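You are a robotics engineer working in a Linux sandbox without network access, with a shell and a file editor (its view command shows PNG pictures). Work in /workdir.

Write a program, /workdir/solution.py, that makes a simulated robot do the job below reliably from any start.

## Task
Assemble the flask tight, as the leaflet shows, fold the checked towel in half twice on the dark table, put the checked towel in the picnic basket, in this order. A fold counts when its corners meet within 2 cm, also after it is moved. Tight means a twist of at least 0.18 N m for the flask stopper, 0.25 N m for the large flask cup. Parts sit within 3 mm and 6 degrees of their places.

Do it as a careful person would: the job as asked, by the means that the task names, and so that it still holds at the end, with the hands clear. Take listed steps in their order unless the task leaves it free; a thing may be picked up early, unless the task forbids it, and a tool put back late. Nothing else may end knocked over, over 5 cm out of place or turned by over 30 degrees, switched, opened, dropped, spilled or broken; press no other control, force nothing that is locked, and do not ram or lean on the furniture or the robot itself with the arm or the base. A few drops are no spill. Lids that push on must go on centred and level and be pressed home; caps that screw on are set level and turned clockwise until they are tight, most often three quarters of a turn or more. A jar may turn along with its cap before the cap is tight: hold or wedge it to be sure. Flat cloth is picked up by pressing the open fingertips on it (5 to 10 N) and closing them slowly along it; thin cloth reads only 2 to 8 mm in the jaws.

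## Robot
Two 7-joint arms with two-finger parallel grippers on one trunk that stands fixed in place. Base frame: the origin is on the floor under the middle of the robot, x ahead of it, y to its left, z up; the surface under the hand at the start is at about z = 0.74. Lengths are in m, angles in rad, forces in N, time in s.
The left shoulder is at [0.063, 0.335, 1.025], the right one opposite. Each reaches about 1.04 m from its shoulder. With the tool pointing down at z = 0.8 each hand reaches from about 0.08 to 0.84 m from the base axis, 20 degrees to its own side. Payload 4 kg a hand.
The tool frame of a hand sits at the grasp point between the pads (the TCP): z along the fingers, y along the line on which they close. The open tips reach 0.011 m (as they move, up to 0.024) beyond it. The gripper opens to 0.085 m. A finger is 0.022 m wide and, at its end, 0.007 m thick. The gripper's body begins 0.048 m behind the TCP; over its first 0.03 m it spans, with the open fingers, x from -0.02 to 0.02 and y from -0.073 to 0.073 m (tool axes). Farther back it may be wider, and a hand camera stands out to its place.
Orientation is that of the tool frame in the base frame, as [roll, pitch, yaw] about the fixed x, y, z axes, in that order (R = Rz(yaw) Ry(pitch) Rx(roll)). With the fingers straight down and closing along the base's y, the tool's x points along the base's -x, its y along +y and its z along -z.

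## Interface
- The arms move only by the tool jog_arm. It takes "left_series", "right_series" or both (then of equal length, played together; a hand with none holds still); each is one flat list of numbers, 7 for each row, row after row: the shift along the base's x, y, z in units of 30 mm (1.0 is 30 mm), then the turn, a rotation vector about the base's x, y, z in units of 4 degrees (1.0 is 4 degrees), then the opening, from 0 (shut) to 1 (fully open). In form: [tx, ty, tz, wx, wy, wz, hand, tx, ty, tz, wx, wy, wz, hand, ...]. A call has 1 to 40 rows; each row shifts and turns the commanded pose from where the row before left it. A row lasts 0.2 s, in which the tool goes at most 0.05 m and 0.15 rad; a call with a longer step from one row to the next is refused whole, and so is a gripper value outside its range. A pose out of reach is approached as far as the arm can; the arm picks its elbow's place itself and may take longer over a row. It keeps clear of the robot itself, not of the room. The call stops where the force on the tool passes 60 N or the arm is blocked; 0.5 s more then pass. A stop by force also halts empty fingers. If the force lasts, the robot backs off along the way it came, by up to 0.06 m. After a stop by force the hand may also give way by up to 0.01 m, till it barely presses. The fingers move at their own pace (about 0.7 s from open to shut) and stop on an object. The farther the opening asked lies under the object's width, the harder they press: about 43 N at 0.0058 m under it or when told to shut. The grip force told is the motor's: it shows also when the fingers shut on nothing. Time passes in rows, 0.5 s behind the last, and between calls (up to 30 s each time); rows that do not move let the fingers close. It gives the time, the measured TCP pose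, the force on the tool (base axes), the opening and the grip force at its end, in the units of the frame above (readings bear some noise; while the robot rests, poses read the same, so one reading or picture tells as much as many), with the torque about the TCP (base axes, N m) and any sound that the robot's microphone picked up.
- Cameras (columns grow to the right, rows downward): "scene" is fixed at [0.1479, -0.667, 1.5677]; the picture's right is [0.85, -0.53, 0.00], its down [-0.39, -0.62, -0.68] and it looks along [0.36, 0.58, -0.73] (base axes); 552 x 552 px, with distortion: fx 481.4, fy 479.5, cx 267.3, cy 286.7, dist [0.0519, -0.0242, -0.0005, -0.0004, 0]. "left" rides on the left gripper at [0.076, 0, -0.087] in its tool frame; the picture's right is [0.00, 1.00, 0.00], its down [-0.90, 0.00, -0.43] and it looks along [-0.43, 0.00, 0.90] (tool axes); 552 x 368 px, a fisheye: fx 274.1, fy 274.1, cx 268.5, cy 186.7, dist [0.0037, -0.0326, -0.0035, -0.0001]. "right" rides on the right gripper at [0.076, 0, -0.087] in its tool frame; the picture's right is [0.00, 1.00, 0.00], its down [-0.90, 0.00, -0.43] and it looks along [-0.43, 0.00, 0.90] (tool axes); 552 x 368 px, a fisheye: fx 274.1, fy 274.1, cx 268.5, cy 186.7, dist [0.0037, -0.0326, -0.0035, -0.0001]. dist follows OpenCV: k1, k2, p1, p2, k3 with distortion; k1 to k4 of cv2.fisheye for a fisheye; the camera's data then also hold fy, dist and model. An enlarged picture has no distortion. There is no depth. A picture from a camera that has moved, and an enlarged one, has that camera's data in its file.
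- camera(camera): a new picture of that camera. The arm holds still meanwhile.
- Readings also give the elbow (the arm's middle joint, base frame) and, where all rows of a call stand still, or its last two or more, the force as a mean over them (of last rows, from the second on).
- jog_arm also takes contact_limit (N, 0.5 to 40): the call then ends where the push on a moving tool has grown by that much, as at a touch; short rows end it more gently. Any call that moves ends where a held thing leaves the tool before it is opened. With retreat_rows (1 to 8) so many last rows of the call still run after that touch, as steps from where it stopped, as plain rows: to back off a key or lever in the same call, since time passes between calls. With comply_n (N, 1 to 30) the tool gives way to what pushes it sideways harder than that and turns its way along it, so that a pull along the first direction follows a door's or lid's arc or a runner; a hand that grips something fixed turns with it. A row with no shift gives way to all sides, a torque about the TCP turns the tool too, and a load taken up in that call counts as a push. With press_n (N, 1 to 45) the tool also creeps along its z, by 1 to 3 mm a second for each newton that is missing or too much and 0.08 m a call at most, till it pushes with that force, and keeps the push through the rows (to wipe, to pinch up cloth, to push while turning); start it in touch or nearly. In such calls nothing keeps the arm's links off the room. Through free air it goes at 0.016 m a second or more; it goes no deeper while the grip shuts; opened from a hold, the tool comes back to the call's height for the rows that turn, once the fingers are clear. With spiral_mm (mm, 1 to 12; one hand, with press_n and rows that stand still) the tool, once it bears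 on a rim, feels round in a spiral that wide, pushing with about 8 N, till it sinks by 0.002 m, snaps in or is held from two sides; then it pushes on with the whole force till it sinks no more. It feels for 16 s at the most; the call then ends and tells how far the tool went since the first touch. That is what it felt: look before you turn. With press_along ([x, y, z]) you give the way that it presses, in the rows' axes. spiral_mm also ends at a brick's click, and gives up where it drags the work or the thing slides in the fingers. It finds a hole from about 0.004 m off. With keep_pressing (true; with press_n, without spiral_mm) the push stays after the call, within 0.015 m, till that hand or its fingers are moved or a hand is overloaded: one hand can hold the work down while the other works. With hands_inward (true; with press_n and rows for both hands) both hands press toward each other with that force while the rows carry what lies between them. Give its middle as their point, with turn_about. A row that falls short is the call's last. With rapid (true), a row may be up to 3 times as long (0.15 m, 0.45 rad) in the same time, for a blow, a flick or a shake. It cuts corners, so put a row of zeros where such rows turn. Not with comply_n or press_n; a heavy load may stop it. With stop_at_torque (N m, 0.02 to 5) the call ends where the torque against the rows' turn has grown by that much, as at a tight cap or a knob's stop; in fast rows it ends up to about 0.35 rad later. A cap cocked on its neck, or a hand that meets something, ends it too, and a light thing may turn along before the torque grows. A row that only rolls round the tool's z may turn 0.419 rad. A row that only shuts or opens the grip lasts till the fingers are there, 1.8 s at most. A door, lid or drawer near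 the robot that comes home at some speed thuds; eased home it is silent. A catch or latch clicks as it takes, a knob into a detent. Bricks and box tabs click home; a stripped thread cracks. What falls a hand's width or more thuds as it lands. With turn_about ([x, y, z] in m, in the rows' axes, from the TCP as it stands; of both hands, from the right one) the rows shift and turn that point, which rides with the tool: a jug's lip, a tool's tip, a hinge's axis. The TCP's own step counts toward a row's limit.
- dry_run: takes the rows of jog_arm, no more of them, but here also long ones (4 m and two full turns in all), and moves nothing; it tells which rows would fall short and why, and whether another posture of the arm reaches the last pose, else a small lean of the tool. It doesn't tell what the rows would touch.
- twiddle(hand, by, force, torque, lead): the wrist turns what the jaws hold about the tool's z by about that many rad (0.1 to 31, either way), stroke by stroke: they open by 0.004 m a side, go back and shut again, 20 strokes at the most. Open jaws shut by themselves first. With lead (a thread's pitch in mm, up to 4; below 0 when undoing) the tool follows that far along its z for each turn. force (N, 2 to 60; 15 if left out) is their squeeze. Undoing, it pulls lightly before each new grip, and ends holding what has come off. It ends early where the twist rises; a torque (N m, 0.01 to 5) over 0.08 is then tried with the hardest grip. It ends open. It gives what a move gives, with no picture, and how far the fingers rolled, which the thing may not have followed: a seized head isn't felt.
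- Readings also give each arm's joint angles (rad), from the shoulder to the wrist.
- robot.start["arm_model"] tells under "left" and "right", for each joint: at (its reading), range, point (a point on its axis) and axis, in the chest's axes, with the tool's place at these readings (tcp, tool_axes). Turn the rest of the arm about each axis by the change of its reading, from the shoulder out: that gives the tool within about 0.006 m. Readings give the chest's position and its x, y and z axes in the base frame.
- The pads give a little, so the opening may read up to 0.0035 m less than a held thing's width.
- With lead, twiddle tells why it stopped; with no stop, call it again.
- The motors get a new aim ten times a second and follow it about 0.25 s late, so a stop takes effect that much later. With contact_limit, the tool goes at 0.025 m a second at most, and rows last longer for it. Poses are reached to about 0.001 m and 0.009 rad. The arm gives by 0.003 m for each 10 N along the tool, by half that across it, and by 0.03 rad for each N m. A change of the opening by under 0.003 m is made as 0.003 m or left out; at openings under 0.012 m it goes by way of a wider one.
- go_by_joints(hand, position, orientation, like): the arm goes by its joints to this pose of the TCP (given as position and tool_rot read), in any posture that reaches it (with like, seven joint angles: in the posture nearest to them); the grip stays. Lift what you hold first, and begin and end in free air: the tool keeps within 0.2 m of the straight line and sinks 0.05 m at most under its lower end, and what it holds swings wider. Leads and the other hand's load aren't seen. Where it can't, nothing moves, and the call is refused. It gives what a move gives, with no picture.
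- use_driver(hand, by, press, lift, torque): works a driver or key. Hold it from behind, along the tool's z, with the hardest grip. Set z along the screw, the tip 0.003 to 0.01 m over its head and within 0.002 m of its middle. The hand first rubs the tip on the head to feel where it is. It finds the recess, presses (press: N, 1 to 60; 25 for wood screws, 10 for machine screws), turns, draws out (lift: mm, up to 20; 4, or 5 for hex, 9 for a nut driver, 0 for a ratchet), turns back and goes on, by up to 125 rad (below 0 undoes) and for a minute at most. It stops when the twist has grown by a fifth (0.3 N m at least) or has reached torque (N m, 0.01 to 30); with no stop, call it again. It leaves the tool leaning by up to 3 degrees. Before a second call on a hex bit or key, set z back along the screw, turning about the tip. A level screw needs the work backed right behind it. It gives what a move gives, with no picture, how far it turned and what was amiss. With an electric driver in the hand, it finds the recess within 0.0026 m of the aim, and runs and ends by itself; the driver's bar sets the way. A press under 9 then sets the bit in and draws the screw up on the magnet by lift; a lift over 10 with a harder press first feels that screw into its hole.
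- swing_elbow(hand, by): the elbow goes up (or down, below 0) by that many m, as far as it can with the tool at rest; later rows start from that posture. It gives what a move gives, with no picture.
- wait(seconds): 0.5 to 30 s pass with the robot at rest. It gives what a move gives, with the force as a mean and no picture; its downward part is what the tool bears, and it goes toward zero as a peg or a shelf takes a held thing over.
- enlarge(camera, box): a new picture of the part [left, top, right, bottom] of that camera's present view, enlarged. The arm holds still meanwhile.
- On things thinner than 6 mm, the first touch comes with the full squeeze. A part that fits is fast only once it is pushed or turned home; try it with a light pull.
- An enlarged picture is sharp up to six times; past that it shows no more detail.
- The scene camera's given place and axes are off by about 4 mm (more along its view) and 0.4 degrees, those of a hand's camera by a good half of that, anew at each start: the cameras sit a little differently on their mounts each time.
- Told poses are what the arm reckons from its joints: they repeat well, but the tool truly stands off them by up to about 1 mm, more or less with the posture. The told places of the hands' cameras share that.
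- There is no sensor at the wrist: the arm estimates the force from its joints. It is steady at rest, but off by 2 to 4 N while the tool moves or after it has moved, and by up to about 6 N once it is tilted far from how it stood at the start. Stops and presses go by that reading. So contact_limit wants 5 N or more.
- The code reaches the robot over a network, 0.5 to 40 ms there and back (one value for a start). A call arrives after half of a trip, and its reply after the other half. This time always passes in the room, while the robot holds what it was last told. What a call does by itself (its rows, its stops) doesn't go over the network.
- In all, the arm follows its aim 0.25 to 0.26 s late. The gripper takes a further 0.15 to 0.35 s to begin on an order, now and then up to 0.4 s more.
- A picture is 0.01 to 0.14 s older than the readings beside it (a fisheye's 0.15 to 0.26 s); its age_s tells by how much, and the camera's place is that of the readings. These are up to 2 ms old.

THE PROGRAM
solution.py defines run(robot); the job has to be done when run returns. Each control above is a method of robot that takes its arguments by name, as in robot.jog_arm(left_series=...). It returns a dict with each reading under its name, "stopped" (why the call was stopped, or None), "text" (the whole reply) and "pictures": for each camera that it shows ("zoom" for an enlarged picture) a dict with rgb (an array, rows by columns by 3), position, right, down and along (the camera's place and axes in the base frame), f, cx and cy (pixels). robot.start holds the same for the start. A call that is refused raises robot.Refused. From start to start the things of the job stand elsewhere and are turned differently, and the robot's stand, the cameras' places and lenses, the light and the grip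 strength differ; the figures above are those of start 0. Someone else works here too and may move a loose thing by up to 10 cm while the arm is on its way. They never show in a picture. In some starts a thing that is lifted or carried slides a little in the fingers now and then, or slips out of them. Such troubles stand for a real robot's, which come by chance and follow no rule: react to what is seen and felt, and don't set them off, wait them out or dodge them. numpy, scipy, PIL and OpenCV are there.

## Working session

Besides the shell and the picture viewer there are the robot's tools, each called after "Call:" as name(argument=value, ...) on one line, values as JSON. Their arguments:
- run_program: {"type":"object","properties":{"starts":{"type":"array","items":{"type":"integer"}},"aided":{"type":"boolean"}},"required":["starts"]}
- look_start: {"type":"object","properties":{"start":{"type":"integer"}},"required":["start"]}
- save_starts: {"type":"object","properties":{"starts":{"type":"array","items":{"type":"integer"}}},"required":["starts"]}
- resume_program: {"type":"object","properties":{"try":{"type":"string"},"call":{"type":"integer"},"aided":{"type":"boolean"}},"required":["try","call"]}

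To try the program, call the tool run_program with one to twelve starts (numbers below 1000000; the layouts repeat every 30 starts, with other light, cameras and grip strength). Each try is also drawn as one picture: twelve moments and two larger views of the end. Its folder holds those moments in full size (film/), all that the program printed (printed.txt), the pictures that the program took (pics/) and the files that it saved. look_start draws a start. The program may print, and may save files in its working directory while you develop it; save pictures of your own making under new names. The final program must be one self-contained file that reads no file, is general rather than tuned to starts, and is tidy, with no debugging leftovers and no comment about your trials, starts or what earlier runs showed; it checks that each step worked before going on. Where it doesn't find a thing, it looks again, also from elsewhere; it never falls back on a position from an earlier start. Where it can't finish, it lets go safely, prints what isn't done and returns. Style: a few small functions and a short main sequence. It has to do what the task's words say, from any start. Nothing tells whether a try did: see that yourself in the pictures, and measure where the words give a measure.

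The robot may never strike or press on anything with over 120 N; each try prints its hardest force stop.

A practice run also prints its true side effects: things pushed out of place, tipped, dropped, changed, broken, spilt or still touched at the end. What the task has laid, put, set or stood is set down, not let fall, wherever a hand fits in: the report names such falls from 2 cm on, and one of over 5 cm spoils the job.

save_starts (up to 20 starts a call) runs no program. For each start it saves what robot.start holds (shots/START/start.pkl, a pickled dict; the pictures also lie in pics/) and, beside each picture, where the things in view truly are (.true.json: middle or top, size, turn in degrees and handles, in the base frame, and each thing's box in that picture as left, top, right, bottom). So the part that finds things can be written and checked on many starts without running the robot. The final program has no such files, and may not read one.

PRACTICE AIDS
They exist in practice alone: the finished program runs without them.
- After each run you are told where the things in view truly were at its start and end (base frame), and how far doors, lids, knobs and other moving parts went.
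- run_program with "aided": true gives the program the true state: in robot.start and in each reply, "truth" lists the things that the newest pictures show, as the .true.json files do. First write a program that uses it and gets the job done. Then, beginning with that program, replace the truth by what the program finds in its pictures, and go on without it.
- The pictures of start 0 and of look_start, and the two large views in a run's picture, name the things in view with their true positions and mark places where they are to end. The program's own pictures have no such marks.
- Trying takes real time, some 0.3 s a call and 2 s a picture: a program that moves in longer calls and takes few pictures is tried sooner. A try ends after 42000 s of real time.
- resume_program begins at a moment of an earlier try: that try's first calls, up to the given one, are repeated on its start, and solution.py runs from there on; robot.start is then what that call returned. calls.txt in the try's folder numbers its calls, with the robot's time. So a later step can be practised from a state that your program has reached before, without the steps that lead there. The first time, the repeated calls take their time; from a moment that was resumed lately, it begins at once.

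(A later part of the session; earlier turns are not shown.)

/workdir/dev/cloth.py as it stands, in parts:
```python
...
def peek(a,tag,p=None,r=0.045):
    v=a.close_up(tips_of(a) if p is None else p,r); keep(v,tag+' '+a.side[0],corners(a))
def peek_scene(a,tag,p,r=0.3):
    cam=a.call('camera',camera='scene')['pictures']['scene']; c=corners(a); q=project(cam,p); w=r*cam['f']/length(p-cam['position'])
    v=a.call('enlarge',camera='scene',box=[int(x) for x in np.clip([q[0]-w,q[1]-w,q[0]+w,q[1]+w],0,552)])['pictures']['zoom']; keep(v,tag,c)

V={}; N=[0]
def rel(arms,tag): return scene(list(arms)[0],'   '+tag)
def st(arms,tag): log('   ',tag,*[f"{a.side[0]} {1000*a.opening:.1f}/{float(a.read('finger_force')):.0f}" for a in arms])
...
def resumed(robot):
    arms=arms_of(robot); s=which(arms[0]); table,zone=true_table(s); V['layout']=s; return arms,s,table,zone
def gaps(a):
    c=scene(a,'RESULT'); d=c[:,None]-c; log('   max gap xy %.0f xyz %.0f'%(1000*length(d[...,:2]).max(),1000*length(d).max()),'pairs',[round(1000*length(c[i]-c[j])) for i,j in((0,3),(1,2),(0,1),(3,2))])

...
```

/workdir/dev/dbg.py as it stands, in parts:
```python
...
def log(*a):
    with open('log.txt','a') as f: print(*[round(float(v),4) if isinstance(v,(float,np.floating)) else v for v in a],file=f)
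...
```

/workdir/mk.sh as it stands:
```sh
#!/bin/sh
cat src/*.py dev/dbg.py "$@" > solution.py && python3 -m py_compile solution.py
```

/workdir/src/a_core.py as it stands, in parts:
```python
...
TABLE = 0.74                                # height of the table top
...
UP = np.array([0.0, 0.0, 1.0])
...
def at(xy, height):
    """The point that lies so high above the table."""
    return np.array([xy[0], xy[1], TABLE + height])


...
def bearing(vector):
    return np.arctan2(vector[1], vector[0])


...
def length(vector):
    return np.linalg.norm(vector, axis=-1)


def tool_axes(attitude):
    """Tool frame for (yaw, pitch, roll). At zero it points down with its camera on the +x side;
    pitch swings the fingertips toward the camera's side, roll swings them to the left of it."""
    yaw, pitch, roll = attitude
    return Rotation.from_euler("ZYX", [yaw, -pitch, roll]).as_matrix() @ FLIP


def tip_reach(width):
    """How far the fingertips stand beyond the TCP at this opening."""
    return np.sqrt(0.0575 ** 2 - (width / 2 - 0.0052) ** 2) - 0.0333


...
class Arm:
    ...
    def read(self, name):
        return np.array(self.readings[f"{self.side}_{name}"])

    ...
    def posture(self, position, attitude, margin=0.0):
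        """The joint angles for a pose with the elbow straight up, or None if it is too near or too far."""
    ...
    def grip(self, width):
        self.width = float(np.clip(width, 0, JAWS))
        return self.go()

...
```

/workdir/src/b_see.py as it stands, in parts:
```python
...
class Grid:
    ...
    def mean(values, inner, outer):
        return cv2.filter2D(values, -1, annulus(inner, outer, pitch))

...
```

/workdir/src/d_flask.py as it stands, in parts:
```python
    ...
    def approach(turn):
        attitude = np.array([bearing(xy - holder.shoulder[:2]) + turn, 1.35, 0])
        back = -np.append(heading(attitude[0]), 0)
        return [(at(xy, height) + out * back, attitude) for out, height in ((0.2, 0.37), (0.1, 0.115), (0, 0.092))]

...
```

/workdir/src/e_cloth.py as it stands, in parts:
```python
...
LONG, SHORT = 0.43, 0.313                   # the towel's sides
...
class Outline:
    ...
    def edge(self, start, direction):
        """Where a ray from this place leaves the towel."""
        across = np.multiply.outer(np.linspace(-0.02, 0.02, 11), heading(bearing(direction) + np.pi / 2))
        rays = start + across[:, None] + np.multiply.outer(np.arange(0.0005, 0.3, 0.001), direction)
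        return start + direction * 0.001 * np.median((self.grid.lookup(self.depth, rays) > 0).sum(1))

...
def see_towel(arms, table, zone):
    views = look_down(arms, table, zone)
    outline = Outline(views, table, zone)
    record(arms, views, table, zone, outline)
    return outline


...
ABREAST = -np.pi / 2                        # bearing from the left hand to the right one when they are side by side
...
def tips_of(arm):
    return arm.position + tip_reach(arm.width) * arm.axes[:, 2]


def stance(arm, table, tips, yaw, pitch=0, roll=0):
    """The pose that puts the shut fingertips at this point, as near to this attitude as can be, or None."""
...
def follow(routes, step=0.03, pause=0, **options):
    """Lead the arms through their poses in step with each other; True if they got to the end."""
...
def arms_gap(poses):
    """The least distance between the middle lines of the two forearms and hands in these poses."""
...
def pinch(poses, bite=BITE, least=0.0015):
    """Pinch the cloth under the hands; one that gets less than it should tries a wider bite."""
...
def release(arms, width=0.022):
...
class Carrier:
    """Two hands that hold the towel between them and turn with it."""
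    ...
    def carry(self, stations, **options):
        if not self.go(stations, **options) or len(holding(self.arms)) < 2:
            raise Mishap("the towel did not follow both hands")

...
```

```bash
cd /workdir && cat dev/cloth.py dev/dbg.py dev/x19.py dev/x16.py
```

```text
import time as _t, pickle
T0=_t.time()
def tw(a,tag=''):
    t=tru(a,'checked towel')
    if t is None: log(tag,'no truth'); return None
    c=np.array(t['own_corners']); log(tag,'t',a.readings['clock'],'real',round(_t.time()-T0),str(np.round((c-[0,0,TABLE])*1000).astype(int).tolist()).replace(' ',''),'open',t['lies_open'],{k:v for k,v in t.items() if k not in('centre','own_corners','lies_open','top_z')} or ''); return c
def scene(a,tag=''):
    a.call('camera',camera='scene'); return tw(a,tag)
def arms_of(robot):
    R=dict(robot.start); return Arm(robot,'left',R),Arm(robot,'right',R)
def which(a):
    a.call('camera',camera='scene'); b=tru(a,'picnic basket')['top']
    return min(LAYOUTS,key=lambda s:length(np.array(LAYOUTS[s]['basket'][:2])-b[:2]))
def true_table(s):
    Y=LAYOUTS[s]; cx,cy=Y['table']; t=Table.__new__(Table); t.grid=g=Grid((0.1,-1.1),(1.05,0.95),0.005); x,y=np.moveaxis(g.xy,-1,0)
    t.front,t.back=cx-0.26,cx+0.25; t.top=(abs(x-cx)<0.26)&(abs(y-cy)<1); t.parts={p.name:p for p in (FLASK,*PARTS)}
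    t.tall=(x>Y['leaf'][0]-0.0725)&(abs(y-Y['leaf'][1])<0.21)|(x>cx+0.08)&(y>cy+0.2)
    b=Y['basket']; t.clutter=t.tall|(y>cy+0.11)
    t.to_tall,t.to_clutter=t.distances(t.tall),t.distances(t.clutter); t.things={}
    depth=Y['leaf'][0]-0.0725-t.front
    zone=Zone(t.front+min(depth,0.367),float(np.clip(0,b[1]+0.125+0.26,cy+0.11-0.3)))
    return t,zone
def prelude(arms):
    """set the loose parts down along the back of the table, by their true places"""
    s=which(arms[0]); Y=LAYOUTS[s]; cx,cy=Y['table']; table,zone=true_table(s); log('layout',s,Y['table'],zone)
    play({a:a.line([0.42,a.aim[1],1.15]) for a in arms})
    for a in arms: a.swing(*rest_pose(a))
    byname={p.name:p for p in (FLASK,*PARTS)}; gone=set()
    def update():
        for n,p in byname.items():
            t=tru(arms[0],n)
            if t and n not in gone: table.things[n]=Thing(np.array(t['centre'][:2]),p)
    for n,xy in Y['parts'].items(): table.things[n]=Thing(np.array(xy),byname[n])
    arms[0].call('camera',camera='scene'); update()
    global locate
    def locate(arm,table,name):
        arm.picture(); update(); return table.things[name]
    inside=lambda xy:(xy[...,0]<table.front+0.38)&(xy[...,1]<zone.y+0.4)
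    for k in range(14):
        todo=[n for n,t in table.things.items() if inside(t.xy)]
        if not todo: break
        n=min(todo,key=lambda n:-table.things[n].xy[1]-0.3*(n==FLASK.name))
        xy=table.grid.xy[::2,::2].reshape(-1,2); xy=xy[~inside(xy)&(table.grid.lookup(table.to_clutter,xy)>0.03)&(xy[:,0]<table.back-0.03)&(xy[:,0]>table.front+0.03)&(table.apart(xy,[n])>0.068)]
        xy=xy[np.argsort(-xy[:,0]-0.3*xy[:,1])]
        try: move(arms,table,n,xy)
        except Failure as f:
            log('prelude',f)
            for a in arms:
                if a.load: a.go(at([table.front-0.06,a.aim[1]],0.2),(0,0,0)); let_go(a)
            if not isinstance(f,Mishap): table.things.pop(n,None); gone.add(n)
            else: arms[0].picture(); update()
    for a in arms: rest(a,table)
    log('prelude done',arms[0].readings['clock'],round(_t.time()-T0),{n:t.xy for n,t in table.things.items()})
    return s,table,zone
PK=[]
def keep(v,tag,c=None):
    im=np.ascontiguousarray(v['rgb'][...,::-1]); s=300/max(im.shape[:2]); im=cv2.resize(im,None,fx=s,fy=s,interpolation=cv2.INTER_AREA); o=np.zeros((300,300,3),np.uint8); o[:im.shape[0],:im.shape[1]]=im
    if c is not None:
        for k,q in enumerate(project(v,c)*s):
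            if np.all(np.abs(q)<1000): cv2.circle(o,(int(q[0]),int(q[1])),4,(255,0,0),1); cv2.putText(o,str(k),(int(q[0])+5,int(q[1])),0,0.45,(255,0,0),1)
    cv2.putText(o,tag,(3,14),0,0.5,(0,255,0),1); PK.append(o)
    t=PK+[o*0]*(-len(PK)%4); cv2.imwrite('peek.png',np.vstack([np.hstack(t[i:i+4]) for i in range(0,len(t),4)]))
def corners(a):
    t=tru(a,'checked towel'); return None if t is None else np.array(t['own_corners'])
def peek(a,tag,p=None,r=0.045):
    v=a.close_up(tips_of(a) if p is None else p,r); keep(v,tag+' '+a.side[0],corners(a))
def peek_scene(a,tag,p,r=0.3):
    cam=a.call('camera',camera='scene')['pictures']['scene']; c=corners(a); q=project(cam,p); w=r*cam['f']/length(p-cam['position'])
    v=a.call('enlarge',camera='scene',box=[int(x) for x in np.clip([q[0]-w,q[1]-w,q[0]+w,q[1]+w],0,552)])['pictures']['zoom']; keep(v,tag,c)

V={}; N=[0]
def rel(arms,tag): return scene(list(arms)[0],'   '+tag)
def st(arms,tag): log('   ',tag,*[f"{a.side[0]} {1000*a.opening:.1f}/{float(a.read('finger_force')):.0f}" for a in arms])
def draw(views,o,c=None):
    g=o.grid; P=g.level(0.003); im=np.where((g.xy[...,1]>o.centre[1])[...,None],sample(views[0],P),sample(views[1],P))[...,::-1].astype(np.uint8)
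    im[o.mask&~morph(o.mask,cv2.MORPH_ERODE,1)]=(0,255,0); im=im[::-1,::-1].copy(); px=lambda p:tuple(int(v) for v in (np.array(g.shape)-1-(p[:2]-g.low)/g.pitch)[::-1])
    for p in o.vertices: cv2.circle(im,px(p),2,(0,0,255),-1)
    for k,p in enumerate([] if c is None else c): cv2.circle(im,px(p),3,(255,0,0),1); cv2.putText(im,str(k),(px(p)[0]+5,px(p)[1]),0,0.4,(255,0,0),1)
    m=int(np.clip(px(o.centre)[0],150,im.shape[1]-150)); V['grid']=g,m; return im[20:240,m-150:m+150].copy()
def record(arms,views,table,zone,o):
    c=corners(arms[1]); tw(arms[1],'SIGHT %d size %s area %.3f miss %s'%(N[0],np.round(o.size*1000),o.area/LONG/SHORT,[round(1000*o.corner_gap(b)) for b in (1,-1)]))
    pickle.dump((views,c,V.get('layout'),tuple(zone)),open('sight%d.pkl'%N[0],'wb')); cv2.imwrite('sight%d.png'%N[0],draw(views,o,c)); N[0]+=1
def mark(points):
    f='sight%d.png'%(N[0]-1); im=cv2.imread(f); g,m=V['grid']
    for p in points:
        q=(np.array(g.shape)-1-(p[:2]-g.low)/g.pitch)[::-1]-[m-150,20]; cv2.drawMarker(im,(int(q[0]),int(q[1])),(255,0,255),cv2.MARKER_TILTED_CROSS,8,2)
    cv2.imwrite(f,im)
def resumed(robot):
    arms=arms_of(robot); s=which(arms[0]); table,zone=true_table(s); V['layout']=s; return arms,s,table,zone
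def gaps(a):
    c=scene(a,'RESULT'); d=c[:,None]-c; log('   max gap xy %.0f xyz %.0f'%(1000*length(d[...,:2]).max(),1000*length(d).max()),'pairs',[round(1000*length(c[i]-c[j])) for i,j in((0,3),(1,2),(0,1),(3,2))])

def begin(arms):
    V['layout']=s=which(arms[0]) if 'truth' in arms[0].readings else 0; log('layout',s,LAYOUTS[s]['table'])
def miss(arm,name,xy,first=False):
    if first: return np.round(1000*(xy[:2]-LAYOUTS[V['layout']]['parts'][name])).astype(int)
    t=tru(arm,name); return None if t is None else (np.round(1000*(xy[:2]-t['centre'][:2]),1),t.get('tilt'))


import json, time
np.set_printoptions(precision=4, suppress=True, linewidth=200)
def log(*a):
    with open('log.txt','a') as f: print(*[round(float(v),4) if isinstance(v,(float,np.floating)) else v for v in a],file=f)
def show(a,tag):
    L=a.readings; h=a.side
    log(f'  {tag} {h[0]} t',L['clock'],np.round(a.position,4),np.round(a.attitude,2),'F',L[h+'_ft_force'],'T',L[h+'_ft_torque'],'op',L[h+'_opening'],L[h+'_finger_force'])
    for l in L['text'].split('\n'):
        if not l.startswith(('clock','left_','right_','chest','left joints','right joints')): log('      >',l[:200])
def tru(a,n):
    for t in a.readings.get('truth',[]):
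        if t['name']==n: return {k:v for k,v in t.items() if k not in('name','size','box','corners')}
_call=Arm.call
def _logged(self,control,**k):
    r=_call(self,control,**k)
    if control in('jog_arm','go_by_joints') and (r['stopped'] or 'out of reach' in r['text']) and 'contact_limit' not in k:
        log('   !!',r['clock'],[l[:130] for l in r['text'].split('\n') if not l.startswith(('clock','left_','right_','chest','left joints','right joints'))][-1:],*([[r[h+k] for k in('_elbow','_position','_joint angles')] for h in('left','right')] if 'blocked' in r['text'] else []))
    return r
Arm.call=_logged
def eye(arm,p,tag,r=0.08):
    peek(arm,tag,p,r)
def run(robot):
    arms,s,table,zone=resumed(robot); L,R=arms
    o=see_towel(arms,table,zone); ahead,yaw=o.ahead,bearing(o.ahead)
    middle=np.mean([o.edge(o.centre+0.04*ahead,end) for end in (o.left,-o.left)],0)
    fold,hems=o.edge(middle,ahead)-0.014*ahead,o.edge(middle,-ahead)
    log('centre',middle,fold,hems)
    att=np.array([-1.2,0.75,0]); spot=at(middle-0.02*ahead,0.01)
    L.go(at(middle+[-0.12,0.2],0.13),att)
    poses={R:stance(R,table,at(fold,0),yaw)}; approach(poses); pinch(poses,0.046,0.003); eye(L,spot,'pinched',0.11); rel(arms,'pinched')
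    places=np.linspace(fold,hems+0.016*ahead,4)
    for a,b in zip(places,places[1:]):
        follow({R:[stance(R,table,at(a,0.03),yaw),stance(R,table,at(a,0.008),yaw)]},step=0.015)
        R.grip(0.04); R.go(*stance(R,table,at(b,0.005),yaw),step=0.015,pause=1); eye(L,spot,'astride',0.11)
        R.grip(0); st([R],'clamped'); rel(arms,'clamped')
    R.go(*stance(R,table,at(b,0.02),yaw)); eye(L,spot,'held',0.11)
def run(robot):
    arms=L,R=arms_of(robot); s,table,zone=prelude(arms); V['layout']=s; b=LAYOUTS[s]['basket']
    try:
        o=spread_out(arms,table,zone)
        fold_lengthwise(arms,table,zone,o); o=see_towel(arms,table,zone); gaps(L)
        fold_across(arms,table,zone,o); o=see_towel(arms,table,zone); gaps(L)
        pack(arms,table,o,(np.array(b[:2]),np.radians(b[2]+90))); rest(R,table); gaps(L); peek_scene(L,'end',at(b[:2],0),0.2)
    except Failure as f: log('FAILED',f)
```

```bash
cd /workdir && cat src/c_table.py && ls && nproc && free -g
```

```text
# ---------------------------------------------------------------- the table

# tilt: from upright, or None if that is not known; toward: the bearing to which a tilted thing's top points
Thing = namedtuple("Thing", "xy part tilt toward", defaults=(0, 0))
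BASKET = (0.29, 0.205, 0.055)               # its length, width and height


def front_edge(views, about, ys):
    """Where the table's near edge runs, given roughly that and the ys of its bare cells."""
    grid = Grid((about - 0.03, np.percentile(ys, 20)), (about + 0.03, np.percentile(ys, 80)), 0.002)
    woodiness = np.median(blend(views, grid.level(0)) @ [1, 3, 0], 1)
    return grid.xy[np.argmax(np.gradient(ndimage.gaussian_filter1d(woodiness, 1))), 0, 0]


class Table:
    """What stands where: the top's edges, leaflets, low clutter, and loose things as upright cylinders."""

    def __init__(self, views):
        self.grid = grid = Grid((0.1, -1.1), (1.05, 0.95), 0.005)
        points, x = grid.level(0), grid.xy[..., 0]
        seen = np.array([in_view(view, points) for view in views])
        light, red, blue = np.moveaxis([tones(sample(view, points), wood_colour(view)) for view in views], -1, 0)
        wood = seen & (np.abs(light + 0.05) < 0.45) & (np.abs(red + 0.04) < 0.11) & (np.abs(blue - 0.04) < 0.12)
        grey = seen & (red < -0.17) & (blue > 0.12)
        self.bare = morph(wood.sum(0) > 0.25 * seen.sum(0), cv2.MORPH_OPEN, 1)
        top = blobs(morph(self.bare, cv2.MORPH_OPEN, 3))[0]
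        self.front, self.back = front_edge(views, np.percentile(x[top], 0.2), grid.xy[top][:, 1]), np.percentile(x[top], 99.8)
        self.top = hull(blobs(morph(self.bare, cv2.MORPH_OPEN, 1))[0])
        paper = (grey.sum(0) > 0.5 * seen.sum(0)) & ~self.bare & (x > self.front) & (x < self.back - 0.01)
        self.tall = np.zeros(grid.shape, bool)
        for sheet in blobs(morph(morph(paper, cv2.MORPH_CLOSE, 1), cv2.MORPH_OPEN, 3)):
            if sheet.sum() > 150 and x[sheet].max() > self.back - 0.1 and x[sheet].min() > self.front + 0.15:
                self.tall |= hull(sheet)
        self.to_tall, self.things = self.distances(self.tall), {}
        self.parts = {part.name: part for part in (FLASK, *PARTS)}
        edges = blend(views, Grid(grid.low, grid.xy[-1, -1] + 0.001, grid.pitch / 2).level(0.005), edginess)[::2, ::2, 0]
        busy = (edges > np.median(edges[top]) + 0.9) & (x > self.front + 0.015) & (x < self.back - 0.025)
        self.set_clutter(morph(ndimage.binary_fill_holes(busy), cv2.MORPH_ERODE, 1))

    def distances(self, mask):
        return ndimage.distance_transform_edt(~mask) * self.grid.pitch

    def set_clutter(self, mask):
        self.clutter, self.to_clutter = mask, self.distances(mask | self.tall)

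    def wipe(self, xy, radius):
        """Strike a loose thing's own traces from the clutter."""
        away = length(self.grid.xy - xy)
        labels, _ = ndimage.label(self.clutter)
        for label in set(labels[away < radius]) - {0}:
            trace = labels == label
            self.set_clutter(self.clutter & ~(trace if away[trace].max() < radius + 0.06 else away < radius + 0.025))

    def holds(self, xy):
        """Whether a thing could stand at these places."""
        return ((self.grid.lookup(1.0 * self.top, xy) > 0.5) & (xy[..., 0] > self.front + 0.01) & (xy[..., 0] < self.back - 0.01)
                & (self.grid.lookup(self.to_tall, xy) > 0.01))

    def apart(self, xy, but=()):
        """How far these places lie from the nearest loose thing's middle."""
        return np.min([np.ones(np.shape(xy)[:-1])] + [length(xy - thing.xy) for name, thing in self.things.items()
                                                      if name not in but], 0)

    def room(self, centres, radii, but=(), slack=0):
        """The least gap between these balls and everything that stands on the table, give or take the slack."""
        xy, height = centres[..., :2], centres[..., 2] - TABLE
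        foot = xy - np.multiply.outer(height.clip(0, 0.29), [0.24, 0])        # leaflets lean back
        sides = [(self.grid.lookup(self.to_tall, foot), 0.29), (self.back + 0.03 - xy[..., 0], 9),
                 (self.grid.lookup(self.to_clutter, xy) - slack, 0.075)]
        sides += [(length(xy - thing.xy) - thing.part.radius - slack, thing.part.height)
                  for name, thing in self.things.items() if name not in but]
        gaps = [np.hypot(np.maximum(across, 0), np.maximum(height - top, 0)) for across, top in sides]
        return (np.min(gaps, 0) - radii).min(-1)

    def spots(self, name, near, apart):
        """Free places for a loose thing, best first: so far from the others, and near this place."""
        xy = self.grid.xy[::3, ::3].reshape(-1, 2)
        xy = xy[(xy[:, 0] > self.front + 0.07) & (xy[:, 0] < self.back - 0.05) & self.holds(xy - [0, 0.1])
                & (self.grid.lookup(self.to_clutter, xy) > 0.055)]
        gap = self.apart(xy, [name])
        order = np.argsort(0.1 * length(xy - near) - np.minimum(gap, apart))
        return xy[order][gap[order] > 0.07]


def hand_balls(position, attitude, width, load=None):
    """Balls that cover the hand and its load."""
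    pad = width / 2
    paired = [(0, pad + 0.004, 0.008, 0.012), (0, pad + 0.012, -0.018, 0.015), (0, 0.052, -0.058, 0.022),
              (0.076, 0.02, -0.1, 0.03)]
    balls = paired + [(x, -y, z, radius) for x, y, z, radius in paired]
    balls = np.array(balls + [(0, 0, -z, 0.045) for z in (0.1, 0.15, 0.2, 0.25, 0.31)])
    centres, radii = position + balls[:, :3] @ tool_axes(attitude).T, balls[:, 3]
    if load:
        radius = load.part.radius
        centres, radii = np.vstack([centres, position - UP * (load.hang - radius / 2)]), np.append(radii, radius)
    return centres, radii


def hand_room(table, poses, width, load=None, but=(), slack=0):
    return min(table.room(*hand_balls(*pose, width, load), but, slack) for pose in poses)


def draw_in(arm, position, attitude):
    """The place nearest to this one, at its height, that the arm reaches in this attitude."""
    outward = np.append(heading(bearing(position - 0.31 * tool_axes(attitude)[:, 2] - arm.shoulder)), 0)
    for shift in sorted(np.arange(-0.3, 0.15, 0.01), key=abs):
        if arm.reaches(position + shift * outward, attitude, 0.008):
            return position + shift * outward
    return position


def travel(arm, table, position, attitude, pause=0):
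    """Go up, across and down to a pose, clear of everything on the way; a load is kept as low as that allows."""
    def clear_height(place, held):
        def merit(height):
            pose = draw_in(arm, at(place, height), held), held
            return min(hand_room(table, [pose], arm.width, arm.load, slack=0.05 if arm.load else 0.1), 0.02)

        return max(np.arange(floor, max(floor + 0.01, 0.5), 0.02), key=lambda height: merit(height) - 0.001 * height)

    ends = arm.aim[2] - TABLE, position[2] - TABLE
    floor = max(min(ends), 0.05 + arm.load.hang) if arm.load else max(ends)
    across = [(arm.aim, arm.attitude)] + arm.line([*position[:2], arm.aim[2]], attitude, 0.035)
    heights = ndimage.maximum_filter1d([clear_height(*pose) for pose in across], 3 if arm.load else 999)
    route = [(draw_in(arm, at(place, height), held), held) for (place, held), height in zip(across, heights)]
    poses = []
    for pose in route + [(position, attitude)]:
        poses += arm.line(*pose, step=0.036 if arm.load else 0.045, start=poses[-1] if poses else None)
    if not play({arm: poses + poses[-1:] * pause}):
        raise Mishap(f"the {arm.side} arm was stopped on its way")


def best_attitude(arm, table, poses_of, width, pitches=(0,), but=(), yaws=np.arange(-3.6, 3.6, 0.15)):
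    """(room, attitude) in which the arm reaches all positions of poses_of(attitude) with the most room."""
    choices = []
    for pitch in pitches:
        for yaw in yaws:
            attitude = np.array([yaw, pitch, 0])
            poses = [(position, attitude) for position in poses_of(attitude)]
            if all(arm.reaches(*pose) for pose in poses):
                room = hand_room(table, poses, width, but=but)
                twist = abs(yaw - bearing(poses[0][0] - arm.shoulder))
                choices.append((min(room, 0.025) - 0.002 * twist - 0.03 * abs(pitch), room, attitude))
    return max(choices, key=lambda choice: choice[0])[1:] if choices else (-1, None)


def rest_pose(arm):
    return np.array([0.42, 1.45 * arm.shoulder[1], 1.12]), np.array([0, 0.1, 0])


def elbow_astray(arm):
    return abs(arm.read("joint angles")[2]) > 0.3


def rest(arm, table):
    """Park the arm high up on its own side, with its elbow up."""
    if length(arm.aim - rest_pose(arm)[0]) > 0.001:
        travel(arm, table, *rest_pose(arm))
    if elbow_astray(arm):
        arm.swing(*rest_pose(arm))


def get_ready(arms):
    """Bring both arms from any start to their resting places."""
    play({arm: arm.line([0.42, arm.aim[1], 1.15]) for arm in arms})
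    for arm in arms:
        arm.swing(*rest_pose(arm))


def survey(arms):
    """Hand pictures of the whole table, in three rows."""
    views = []
    for x, pitch, order in [(0.64, 0.5, 1), (0.5, 0.35, -1), (0.43, -0.15, 1)]:
        for sideways in [(0.6, -0.2), (0.4, -0.4), (0.2, -0.6), (0.0, -0.75)][::order]:
            paths = {arm: arm.line([x, y, 1.08], (0, pitch, 0)) for arm, y in zip(arms, sideways)}
            play({arm: poses + poses[-1:] * 3 for arm, poses in paths.items()})
            views += [arm.picture() for arm in arms]
    for index, arm in enumerate(arms):
        arm.wood = np.median([wood_colour(view) for view in views[index::2]], 0)
    return views


def find_basket(views):
    """The middle of the wicker basket and the bearing of its long side, or None."""
    grid = Grid((0.15, -1.15), (0.95, 0.15), 0.003)
    yellow = -blend(views, grid.level(BASKET[2]))[..., 1:].sum(-1)
    pieces = blobs(morph(cv2.GaussianBlur(yellow, (0, 0), 1.5) > 0.12, cv2.MORPH_OPEN, 8))
    if not pieces:
        return None

    def walls(pose, outset):
        ahead, left = heading(pose[2]), heading(pose[2] + np.pi / 2)
        corners = [pose[:2] + a * (BASKET[0] / 2 + outset) * ahead + b * (BASKET[1] / 2 + outset) * left
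                   for a, b in ((1, 1), (1, -1), (-1, -1), (-1, 1), (1, 1))]
        return grid.lookup(yellow, np.linspace(corners[:-1], corners[1:], 40)[3:-3]).mean(0)

    def contrast(pose):
        return walls(pose, -0.005) - walls(pose, 0.005)

    box = grid.places(cv2.boxPoints(cv2.minAreaRect(cv2.findNonZero(pieces[0].astype(np.uint8)))))
    long = max(box[1] - box[0], box[2] - box[1], key=length)
    rough = np.append(box.mean(0), bearing(long * np.sign(long[0])))
    pose = optimize.minimize(lambda pose: -contrast(pose).sum(), rough, method="Nelder-Mead", options={
        "initial_simplex": rough + np.vstack([np.zeros(3), np.diag([0.005, 0.005, 0.03])])}).x
    log("basket", rough, pose, contrast(pose))
    return (pose[:2], pose[2]) if np.sort(contrast(pose))[1] > 0.05 else None
__pycache__
dev
log.txt
mk.sh
pics
runs
shots
solution.py
src
start0
2
               total        used        free      shared  buff/cache   available
Mem:               3           0           3           0           0           3
Swap:              0           0           0
```

```bash
cd /workdir && ls runs | tr '\n' ' ' | tail -c 900; echo; for r in runs/058_start* runs/054_start* runs/051* runs/050* runs/049*; do [ -f $r/log.txt ] && { echo $r; grep -E "clamped|turned|before edge|max gap" $r/log.txt | cut -c1-170 | tail -7; }; done | head -90
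```

```text
art21 021_start28 022_start10 022_start13 022_start2 022_start21 022_start29 022_start5 023_start2 024_start2 025_start2 026_start2 027_start2 028_start2 029_start2 030_start2 031_start2 032_start2 033_start2 034_start2 035_start2 036_start2 037_start2 038_start2 039_start2 040_start2 041_start2 042_start2 043_start2 044_start2 045_start2 046_start2 047_start2 048_start2 049_start2 050_start2 051_start2 052_start2 053_start2 054_start1 054_start10 054_start13 054_start16 054_start17 054_start18 054_start21 054_start22 054_start28 054_start29 054_start3 054_start5 055_start30 055_start31 055_start32 055_start33 055_start34 055_start35 055_start36 055_start37 055_start38 055_start39 056_start16 056_start32 056_start33 056_start38 057_start9 058_start0 058_start1 058_start11 058_start13 058_start14 058_start20 058_start21 058_start23 058_start25 058_start29 058_start7 058_start9 059_start3 
runs/058_start0
runs/058_start1
    clamped l 3.2/42 r 12.4/42
    clamped l 3.2/42 r 12.4/42
    clamped l 3.2/42 r 10.0/42
   turned t 1151.6 real 3473 [[494,-138,1],[503,-157,1],[495,-219,39],[489,-207,27]] open 0.08 
   before edge t 1155.2 real 3498 [[200,-107,-1],[219,-139,3],[200,-220,50],[198,-207,37]] open 0.08 
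   max gap xy 134 xyz 134 pairs [105, 103, 33, 30]
   max gap xy 135 xyz 137 pairs [105, 104, 37, 32]
runs/058_start11
runs/058_start13
   max gap xy 436 xyz 436 pairs [6, 11, 433, 434]
    clamped l 3.6/30 r 1.9/30
   turned t 1196.6 real 3471 [[536,16,36],[515,54,5],[511,97,4],[538,81,1]] open 0.07 
   before edge t 1199.6 real 3493 [[312,20,46],[300,58,15],[304,103,-1],[331,110,1]] open 0.07 
   max gap xy 98 xyz 98 pairs [97, 50, 50, 10]
   max gap xy 178 xyz 185 pairs [185, 43, 170, 15]
runs/058_start14
runs/058_start20
   max gap xy 437 xyz 437 pairs [8, 6, 437, 431]
    clamped l 3.9/25 r 0.0/18
runs/058_start21
   max gap xy 438 xyz 438 pairs [8, 6, 437, 432]
    clamped l 3.4/30 r 4.2/39
    clamped l 3.4/31 r 3.4/40
   turned t 1072.3 real 3469 [[493,-197,10],[491,-256,41],[533,-269,49],[495,-213,21]] open 0.08 
   before edge t 1076.0 real 3502 [[256,-200,20],[257,-261,52],[307,-266,58],[258,-215,31]] open 0.08 
   max gap xy 83 xyz 83 pairs [8, 20, 72, 75]
   max gap xy 95 xyz 95 pairs [8, 71, 56, 95]
runs/058_start23
runs/058_start25
   max gap xy 434 xyz 434 pairs [5, 6, 430, 434]
    clamped l 4.0/24 r 2.4/24
   turned t 835.4 real 2175 [[500,-50,13],[509,-98,46],[515,-33,2],[482,7,1]] open 0.07 
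   before edge t 838.8 real 2201 [[217,-50,24],[229,-101,56],[224,-18,2],[208,4,1]] open 0.07 
   max gap xy 116 xyz 116 pairs [58, 103, 60, 15]
   max gap xy 262 xyz 263 pairs [44, 230, 263, 4]
runs/058_start29
runs/058_start7
   max gap xy 440 xyz 440 pairs [13, 5, 438, 430]
    clamped l 4.4/4 r 3.6/34
   turned t 1183.0 real 3848 [[546,-45,46],[537,-3,1],[527,-17,1],[532,-76,71]] open 0.07 
   before edge t 1185.7 real 3868 [[341,-52,55],[304,4,0],[321,-17,7],[325,-81,80]] open 0.06 
   max gap xy 111 xyz 112 pairs [25, 25, 90, 88]
   max gap xy 85 xyz 85 pairs [40, 13, 54, 72]
runs/058_start9
runs/054_start1
runs/054_start10
runs/054_start13
   max gap xy 440 xyz 440 pairs [10, 5, 438, 431]
    clamped l 3.6/30 r 4.3/30
   turned t 394.6 real 1127 [[521,15,29],[517,9,34],[512,8,38],[530,4,46]] open 0.06 
   max gap xy 107 xyz 107 pairs [107, 3, 4, 105]
   max gap xy 240 xyz 240 pairs [211, 6, 28, 240]
runs/054_start16
runs/054_start17
runs/054_start18
runs/054_start21
runs/054_start22
   max gap xy 438 xyz 438 pairs [2, 7, 436, 437]
    clamped l 5.3/6 r 4.9/38
   turned t 569.1 real 2304 [[581,-80,17],[577,-98,36],[579,-105,40],[582,-84,25]] open 0.05 
   max gap xy 34 xyz 34 pairs [3, 4, 31, 34]
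   max gap xy 38 xyz 38 pairs [9, 5, 33, 30]
runs/054_start28
runs/054_start29
runs/054_start3
   max gap xy 439 xyz 439 pairs [3, 5, 437, 439]
runs/054_start5
   max gap xy 438 xyz 438 pairs [12, 10, 435, 431]
    clamped l 3.6/29 r 5.3/29
   turned t 573.6 real 1802 [[492,-62,30],[494,-66,39],[482,-80,44],[507,-66,41]] open 0.05 
   max gap xy 17 xyz 19 pairs [3, 11, 13, 18]
   max gap xy 22 xyz 22 pairs [7, 18, 22, 21]
runs/051_start2
   max gap xy 437 xyz 437 pairs [3, 18, 427, 435]
    clamped 332.1 | l [555   0  30] att [ 0.  -0.1 -0. ] op 3.6 F 27 Fz 0.9 | r [437  -2  29] att [ 0.   0.3 -0. ] op 3.9 F 28 Fz 0.8
   clamped t 332.1 real 101 [[433,170,1],[434,-170,15],[438,-179,1],[430,167,1]] open 0.39 
   turned t 337.7 real 143 [[492,-85,28],[510,-100,48],[494,-86,22],[485,-77,24]] open 0.06 
    turned 337.7 | l [493  57 220] att [ 1.6 -0.1 -0. ] op 3.3 F 27 Fz -0.2 | r [495 -60 230] att [ 1.6  0.3 -0. ] op 3.6 F 27 Fz -0.7
   max gap xy 29 xyz 29 pairs [5, 24, 26, 7]
   max gap xy 183 xyz 183 pairs [3, 180, 183, 8]
runs/050_start2
   max gap xy 437 xyz 437 pairs [3, 18, 427, 435]
    clamped 334.4 | l [539   1  94] att [ 0.  -0.1 -0. ] op 3.3 F 28 Fz -0.8 | r [434  -2  28] att [ 0.   0.3 -0. ] op 4.5 F 28 Fz 0.3
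   clamped t 334.4 real 130 [[429,157,1],[423,-141,15],[426,-149,1],[427,154,1]] open 0.35 
   turned t 339.0 real 165 [[504,-105,72],[541,-66,82],[513,-92,63],[514,-106,72]] open 0.09 
    turned 339.0 | l [484  56 222] att [ 1.6 -0.1 -0. ] op 3.3 F 28 Fz 3.0 | r [485 -58 228] att [ 1.6  0.3 -0. ] op 4.5 F 27 Fz -3.8
   max gap xy 86 xyz 86 pairs [3, 68, 86, 33]
   max gap xy 290 xyz 290 pairs [6, 34, 262, 284]
```

```bash
cd /workdir && which gcc cc g++ clang; python3 -c "import mujoco" 2>&1; python3 -c "import numba" 2>&1; ls runs/050*/; sed -n '/^def fold_across/,/^def basket_way/p' runs/050*/solution.py 2>/dev/null | head -50
```

```text
Traceback (most recent call last):
  File "<string>", line 1, in <module>
    import numba
ModuleNotFoundError: No module named 'numba'
calls.txt
film
film.png
log.txt
peek.png
pics
printed.txt
sight0.pkl
sight0.png
sight1.pkl
sight1.png
solution.py
def fold_across(arms, table, zone, outline):
    """Lift the strip by its short middle line, turn it in the air and lay it with its corners toward the robot."""
    far, near = arms
    ahead, pitches, yaw = outline.ahead, (-0.1, 0.35), bearing(outline.ahead)
    middle = np.mean([outline.edge(outline.centre + 0.04 * ahead, end) for end in (outline.left, -outline.left)], 0)
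    fold, hems = outline.edge(middle, ahead) - 0.014 * ahead, outline.edge(middle, -ahead)
    poses = {far: stance(far, table, at(fold, 0), yaw, pitches[0]),
             near: stance(near, table, at(hems - 0.02 * ahead, 0.03), yaw, pitches[1])}
    approach(poses)
    pinch({far: poses[far]}, 0.046, 0.003)
    follow({far: [stance(far, table, at(fold, V.get("raise", 0.1)), yaw, pitches[0])]}, step=0.02)
    near.width = 0.07
    follow({near: [stance(near, table, at(hems + inset * ahead, height), yaw, pitches[1])
                   for inset, height in ((0.02, 0.075), (0.036, V.get("low", 0.024)))]}, step=0.02, pause=1)
    peek(near, "astride", r=0.07); rel(arms, "astride")
    near.grip(0)
    peek(near, "F2", r=0.07); st(arms, "clamped"); rel(arms, "clamped")
    carrier = Carrier(arms, table, pitches)
    carrier.carry([(carrier.middle, LONG / 2 + 0.01, axis) for axis in (carrier.axis, ABREAST)], step=0.025)
    rel(arms, "turned"); st(arms, "turned"); peek_scene(near, "turned", at(carrier.middle, 0.12), 0.2)
    carrier.lay(zone.y, LONG / 2, table.front + 0.225, 0.008)
    release(arms)


def basket_way(arm, table, basket):which: no gcc in (/usr/local/sbin:/usr/local/bin:/usr/sbin:/usr/bin:/sbin:/bin)
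which: no cc in (/usr/local/sbin:/usr/local/bin:/usr/sbin:/usr/bin:/sbin:/bin)
which: no g++ in (/usr/local/sbin:/usr/local/bin:/usr/sbin:/usr/bin:/sbin:/bin)
which: no clang in (/usr/local/sbin:/usr/local/bin:/usr/sbin:/usr/bin:/sbin:/bin)
```

```bash
cd /workdir && cat > dev/x20.py <<'E'
def fold_across(arms, table, zone, outline):
    far, near = arms
    ahead, yaw = outline.ahead, bearing(outline.ahead)
    middle = np.mean([outline.edge(outline.centre + 0.04 * ahead, end) for end in (outline.left, -outline.left)], 0)
    fold, hems = outline.edge(middle, ahead) - 0.017 * ahead, outline.edge(middle, -ahead)
    width = length(fold - hems)
    P0, S0, S, PN, IN = V.get('p0', -0.22), V.get('s0', 0.15), V.get('s', 0.55), V.get('pn', 0.7), V.get('in', 0.04)

    def on_ridge(arm, base, slope, along, depth, pitch):
        apex = base + along * np.append(np.cos(slope) * ahead, np.sin(slope))
        attitude = np.array([yaw, pitch + slope, 0])
        return apex + (depth - tip_reach(0)) * tool_axes(attitude)[:, 2], attitude

    poses = {far: stance(far, table, at(fold, 0), yaw, P0), near: stance(near, table, at(hems - 0.03 * ahead, 0.03), yaw, PN)}
    approach(poses)
    pinch({far: poses[far]}, 0.046, 0.003)
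    base = at(hems, 0.002)
    hold = {far: (width, 0.02, P0 - S0), near: (IN, V.get('deep', 0.015), PN - S)}
    follow({far: [on_ridge(far, base, slope, *hold[far]) for slope in np.linspace(0.3, S, 3)]}, step=0.015)
    if far.read("finger_force") < 20:
        far.grip(0.0035); far.grip(0); st(arms, 'reordered')
    near.width = 0.06
    follow({near: [on_ridge(near, base, S, IN, depth, PN - S) for depth in (-0.04, hold[near][1])]}, step=0.02, pause=1)
    log('   centre', middle, ahead, width, 'gap', arms_gap({a: (a.aim, a.attitude) for a in arms}), [a.posture(a.aim, a.attitude)[5] for a in arms])
    peek(near, "astride", r=0.07); peek_scene(near, "cone", at(middle, 0.03), 0.15); rel(arms, "astride")
    near.grip(0)
    st(arms, "clamped"); peek(near, "clamped", r=0.07)
    follow({arm: [on_ridge(arm, base + rise * UP, slope, *hold[arm]) for rise, slope in ((0.035, 0.6 * S), (0.1, 0), (LONG / 2 + 0.03, 0))] for arm in arms}, step=0.02, pause=2)
    rel(arms, "lifted"); peek_scene(near, "lifted", at(middle, 0.12), 0.17)
    carrier = Carrier(arms, table)
    carrier.pitches = [arm.attitude[1] for arm in arms]
    carrier.carry([(carrier.middle, LONG / 2 + 0.01, axis) for axis in (carrier.axis, ABREAST)], step=0.025, pause=2)
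    st(arms, "hang"); log("     F", [a.read("ft_force") for a in arms], carrier.span)
    front = table.front
    stations = [(np.array([x, zone.y]), z, ABREAST) for x, z in ((front - 0.075, 0.225), (front - 0.075, 0.07), (front - 0.02, 0.06), (front + 0.06, 0.04), (front + 0.205, 0.025), (front + 0.235, 0.006))]
    carrier.carry(stations[:1], pause=4); rel(arms, "before edge"); log("    ", [np.round(1000 * (tips_of(a) - TABLE * UP)) for a in arms]); peek_scene(near, "edge", at(carrier.middle, 0.12), 0.17)
    carrier.carry(stations[1:3]); rel(arms, "lowered")
    carrier.carry(stations[3:4]); peek_scene(near, "comb", at(carrier.middle - [0.06, 0], 0), 0.17)
    carrier.carry(stations[4:]); rel(arms, "laid")
    release(arms)
def run(robot):
    arms,s,table,zone=resumed(robot); L,R=arms
    o=see_towel(arms,table,zone)
    fold_across(arms,table,zone,o); o=see_towel(arms,table,zone); gaps(L)
    peek(R,'result',at(o.centre,0),0.15); peek_scene(R,'result',at(o.centre,0),0.15)
E
./mk.sh dev/layouts.py dev/cloth.py dev/x20.py && python3 -c "import solution"
```

```text
(no output)
```

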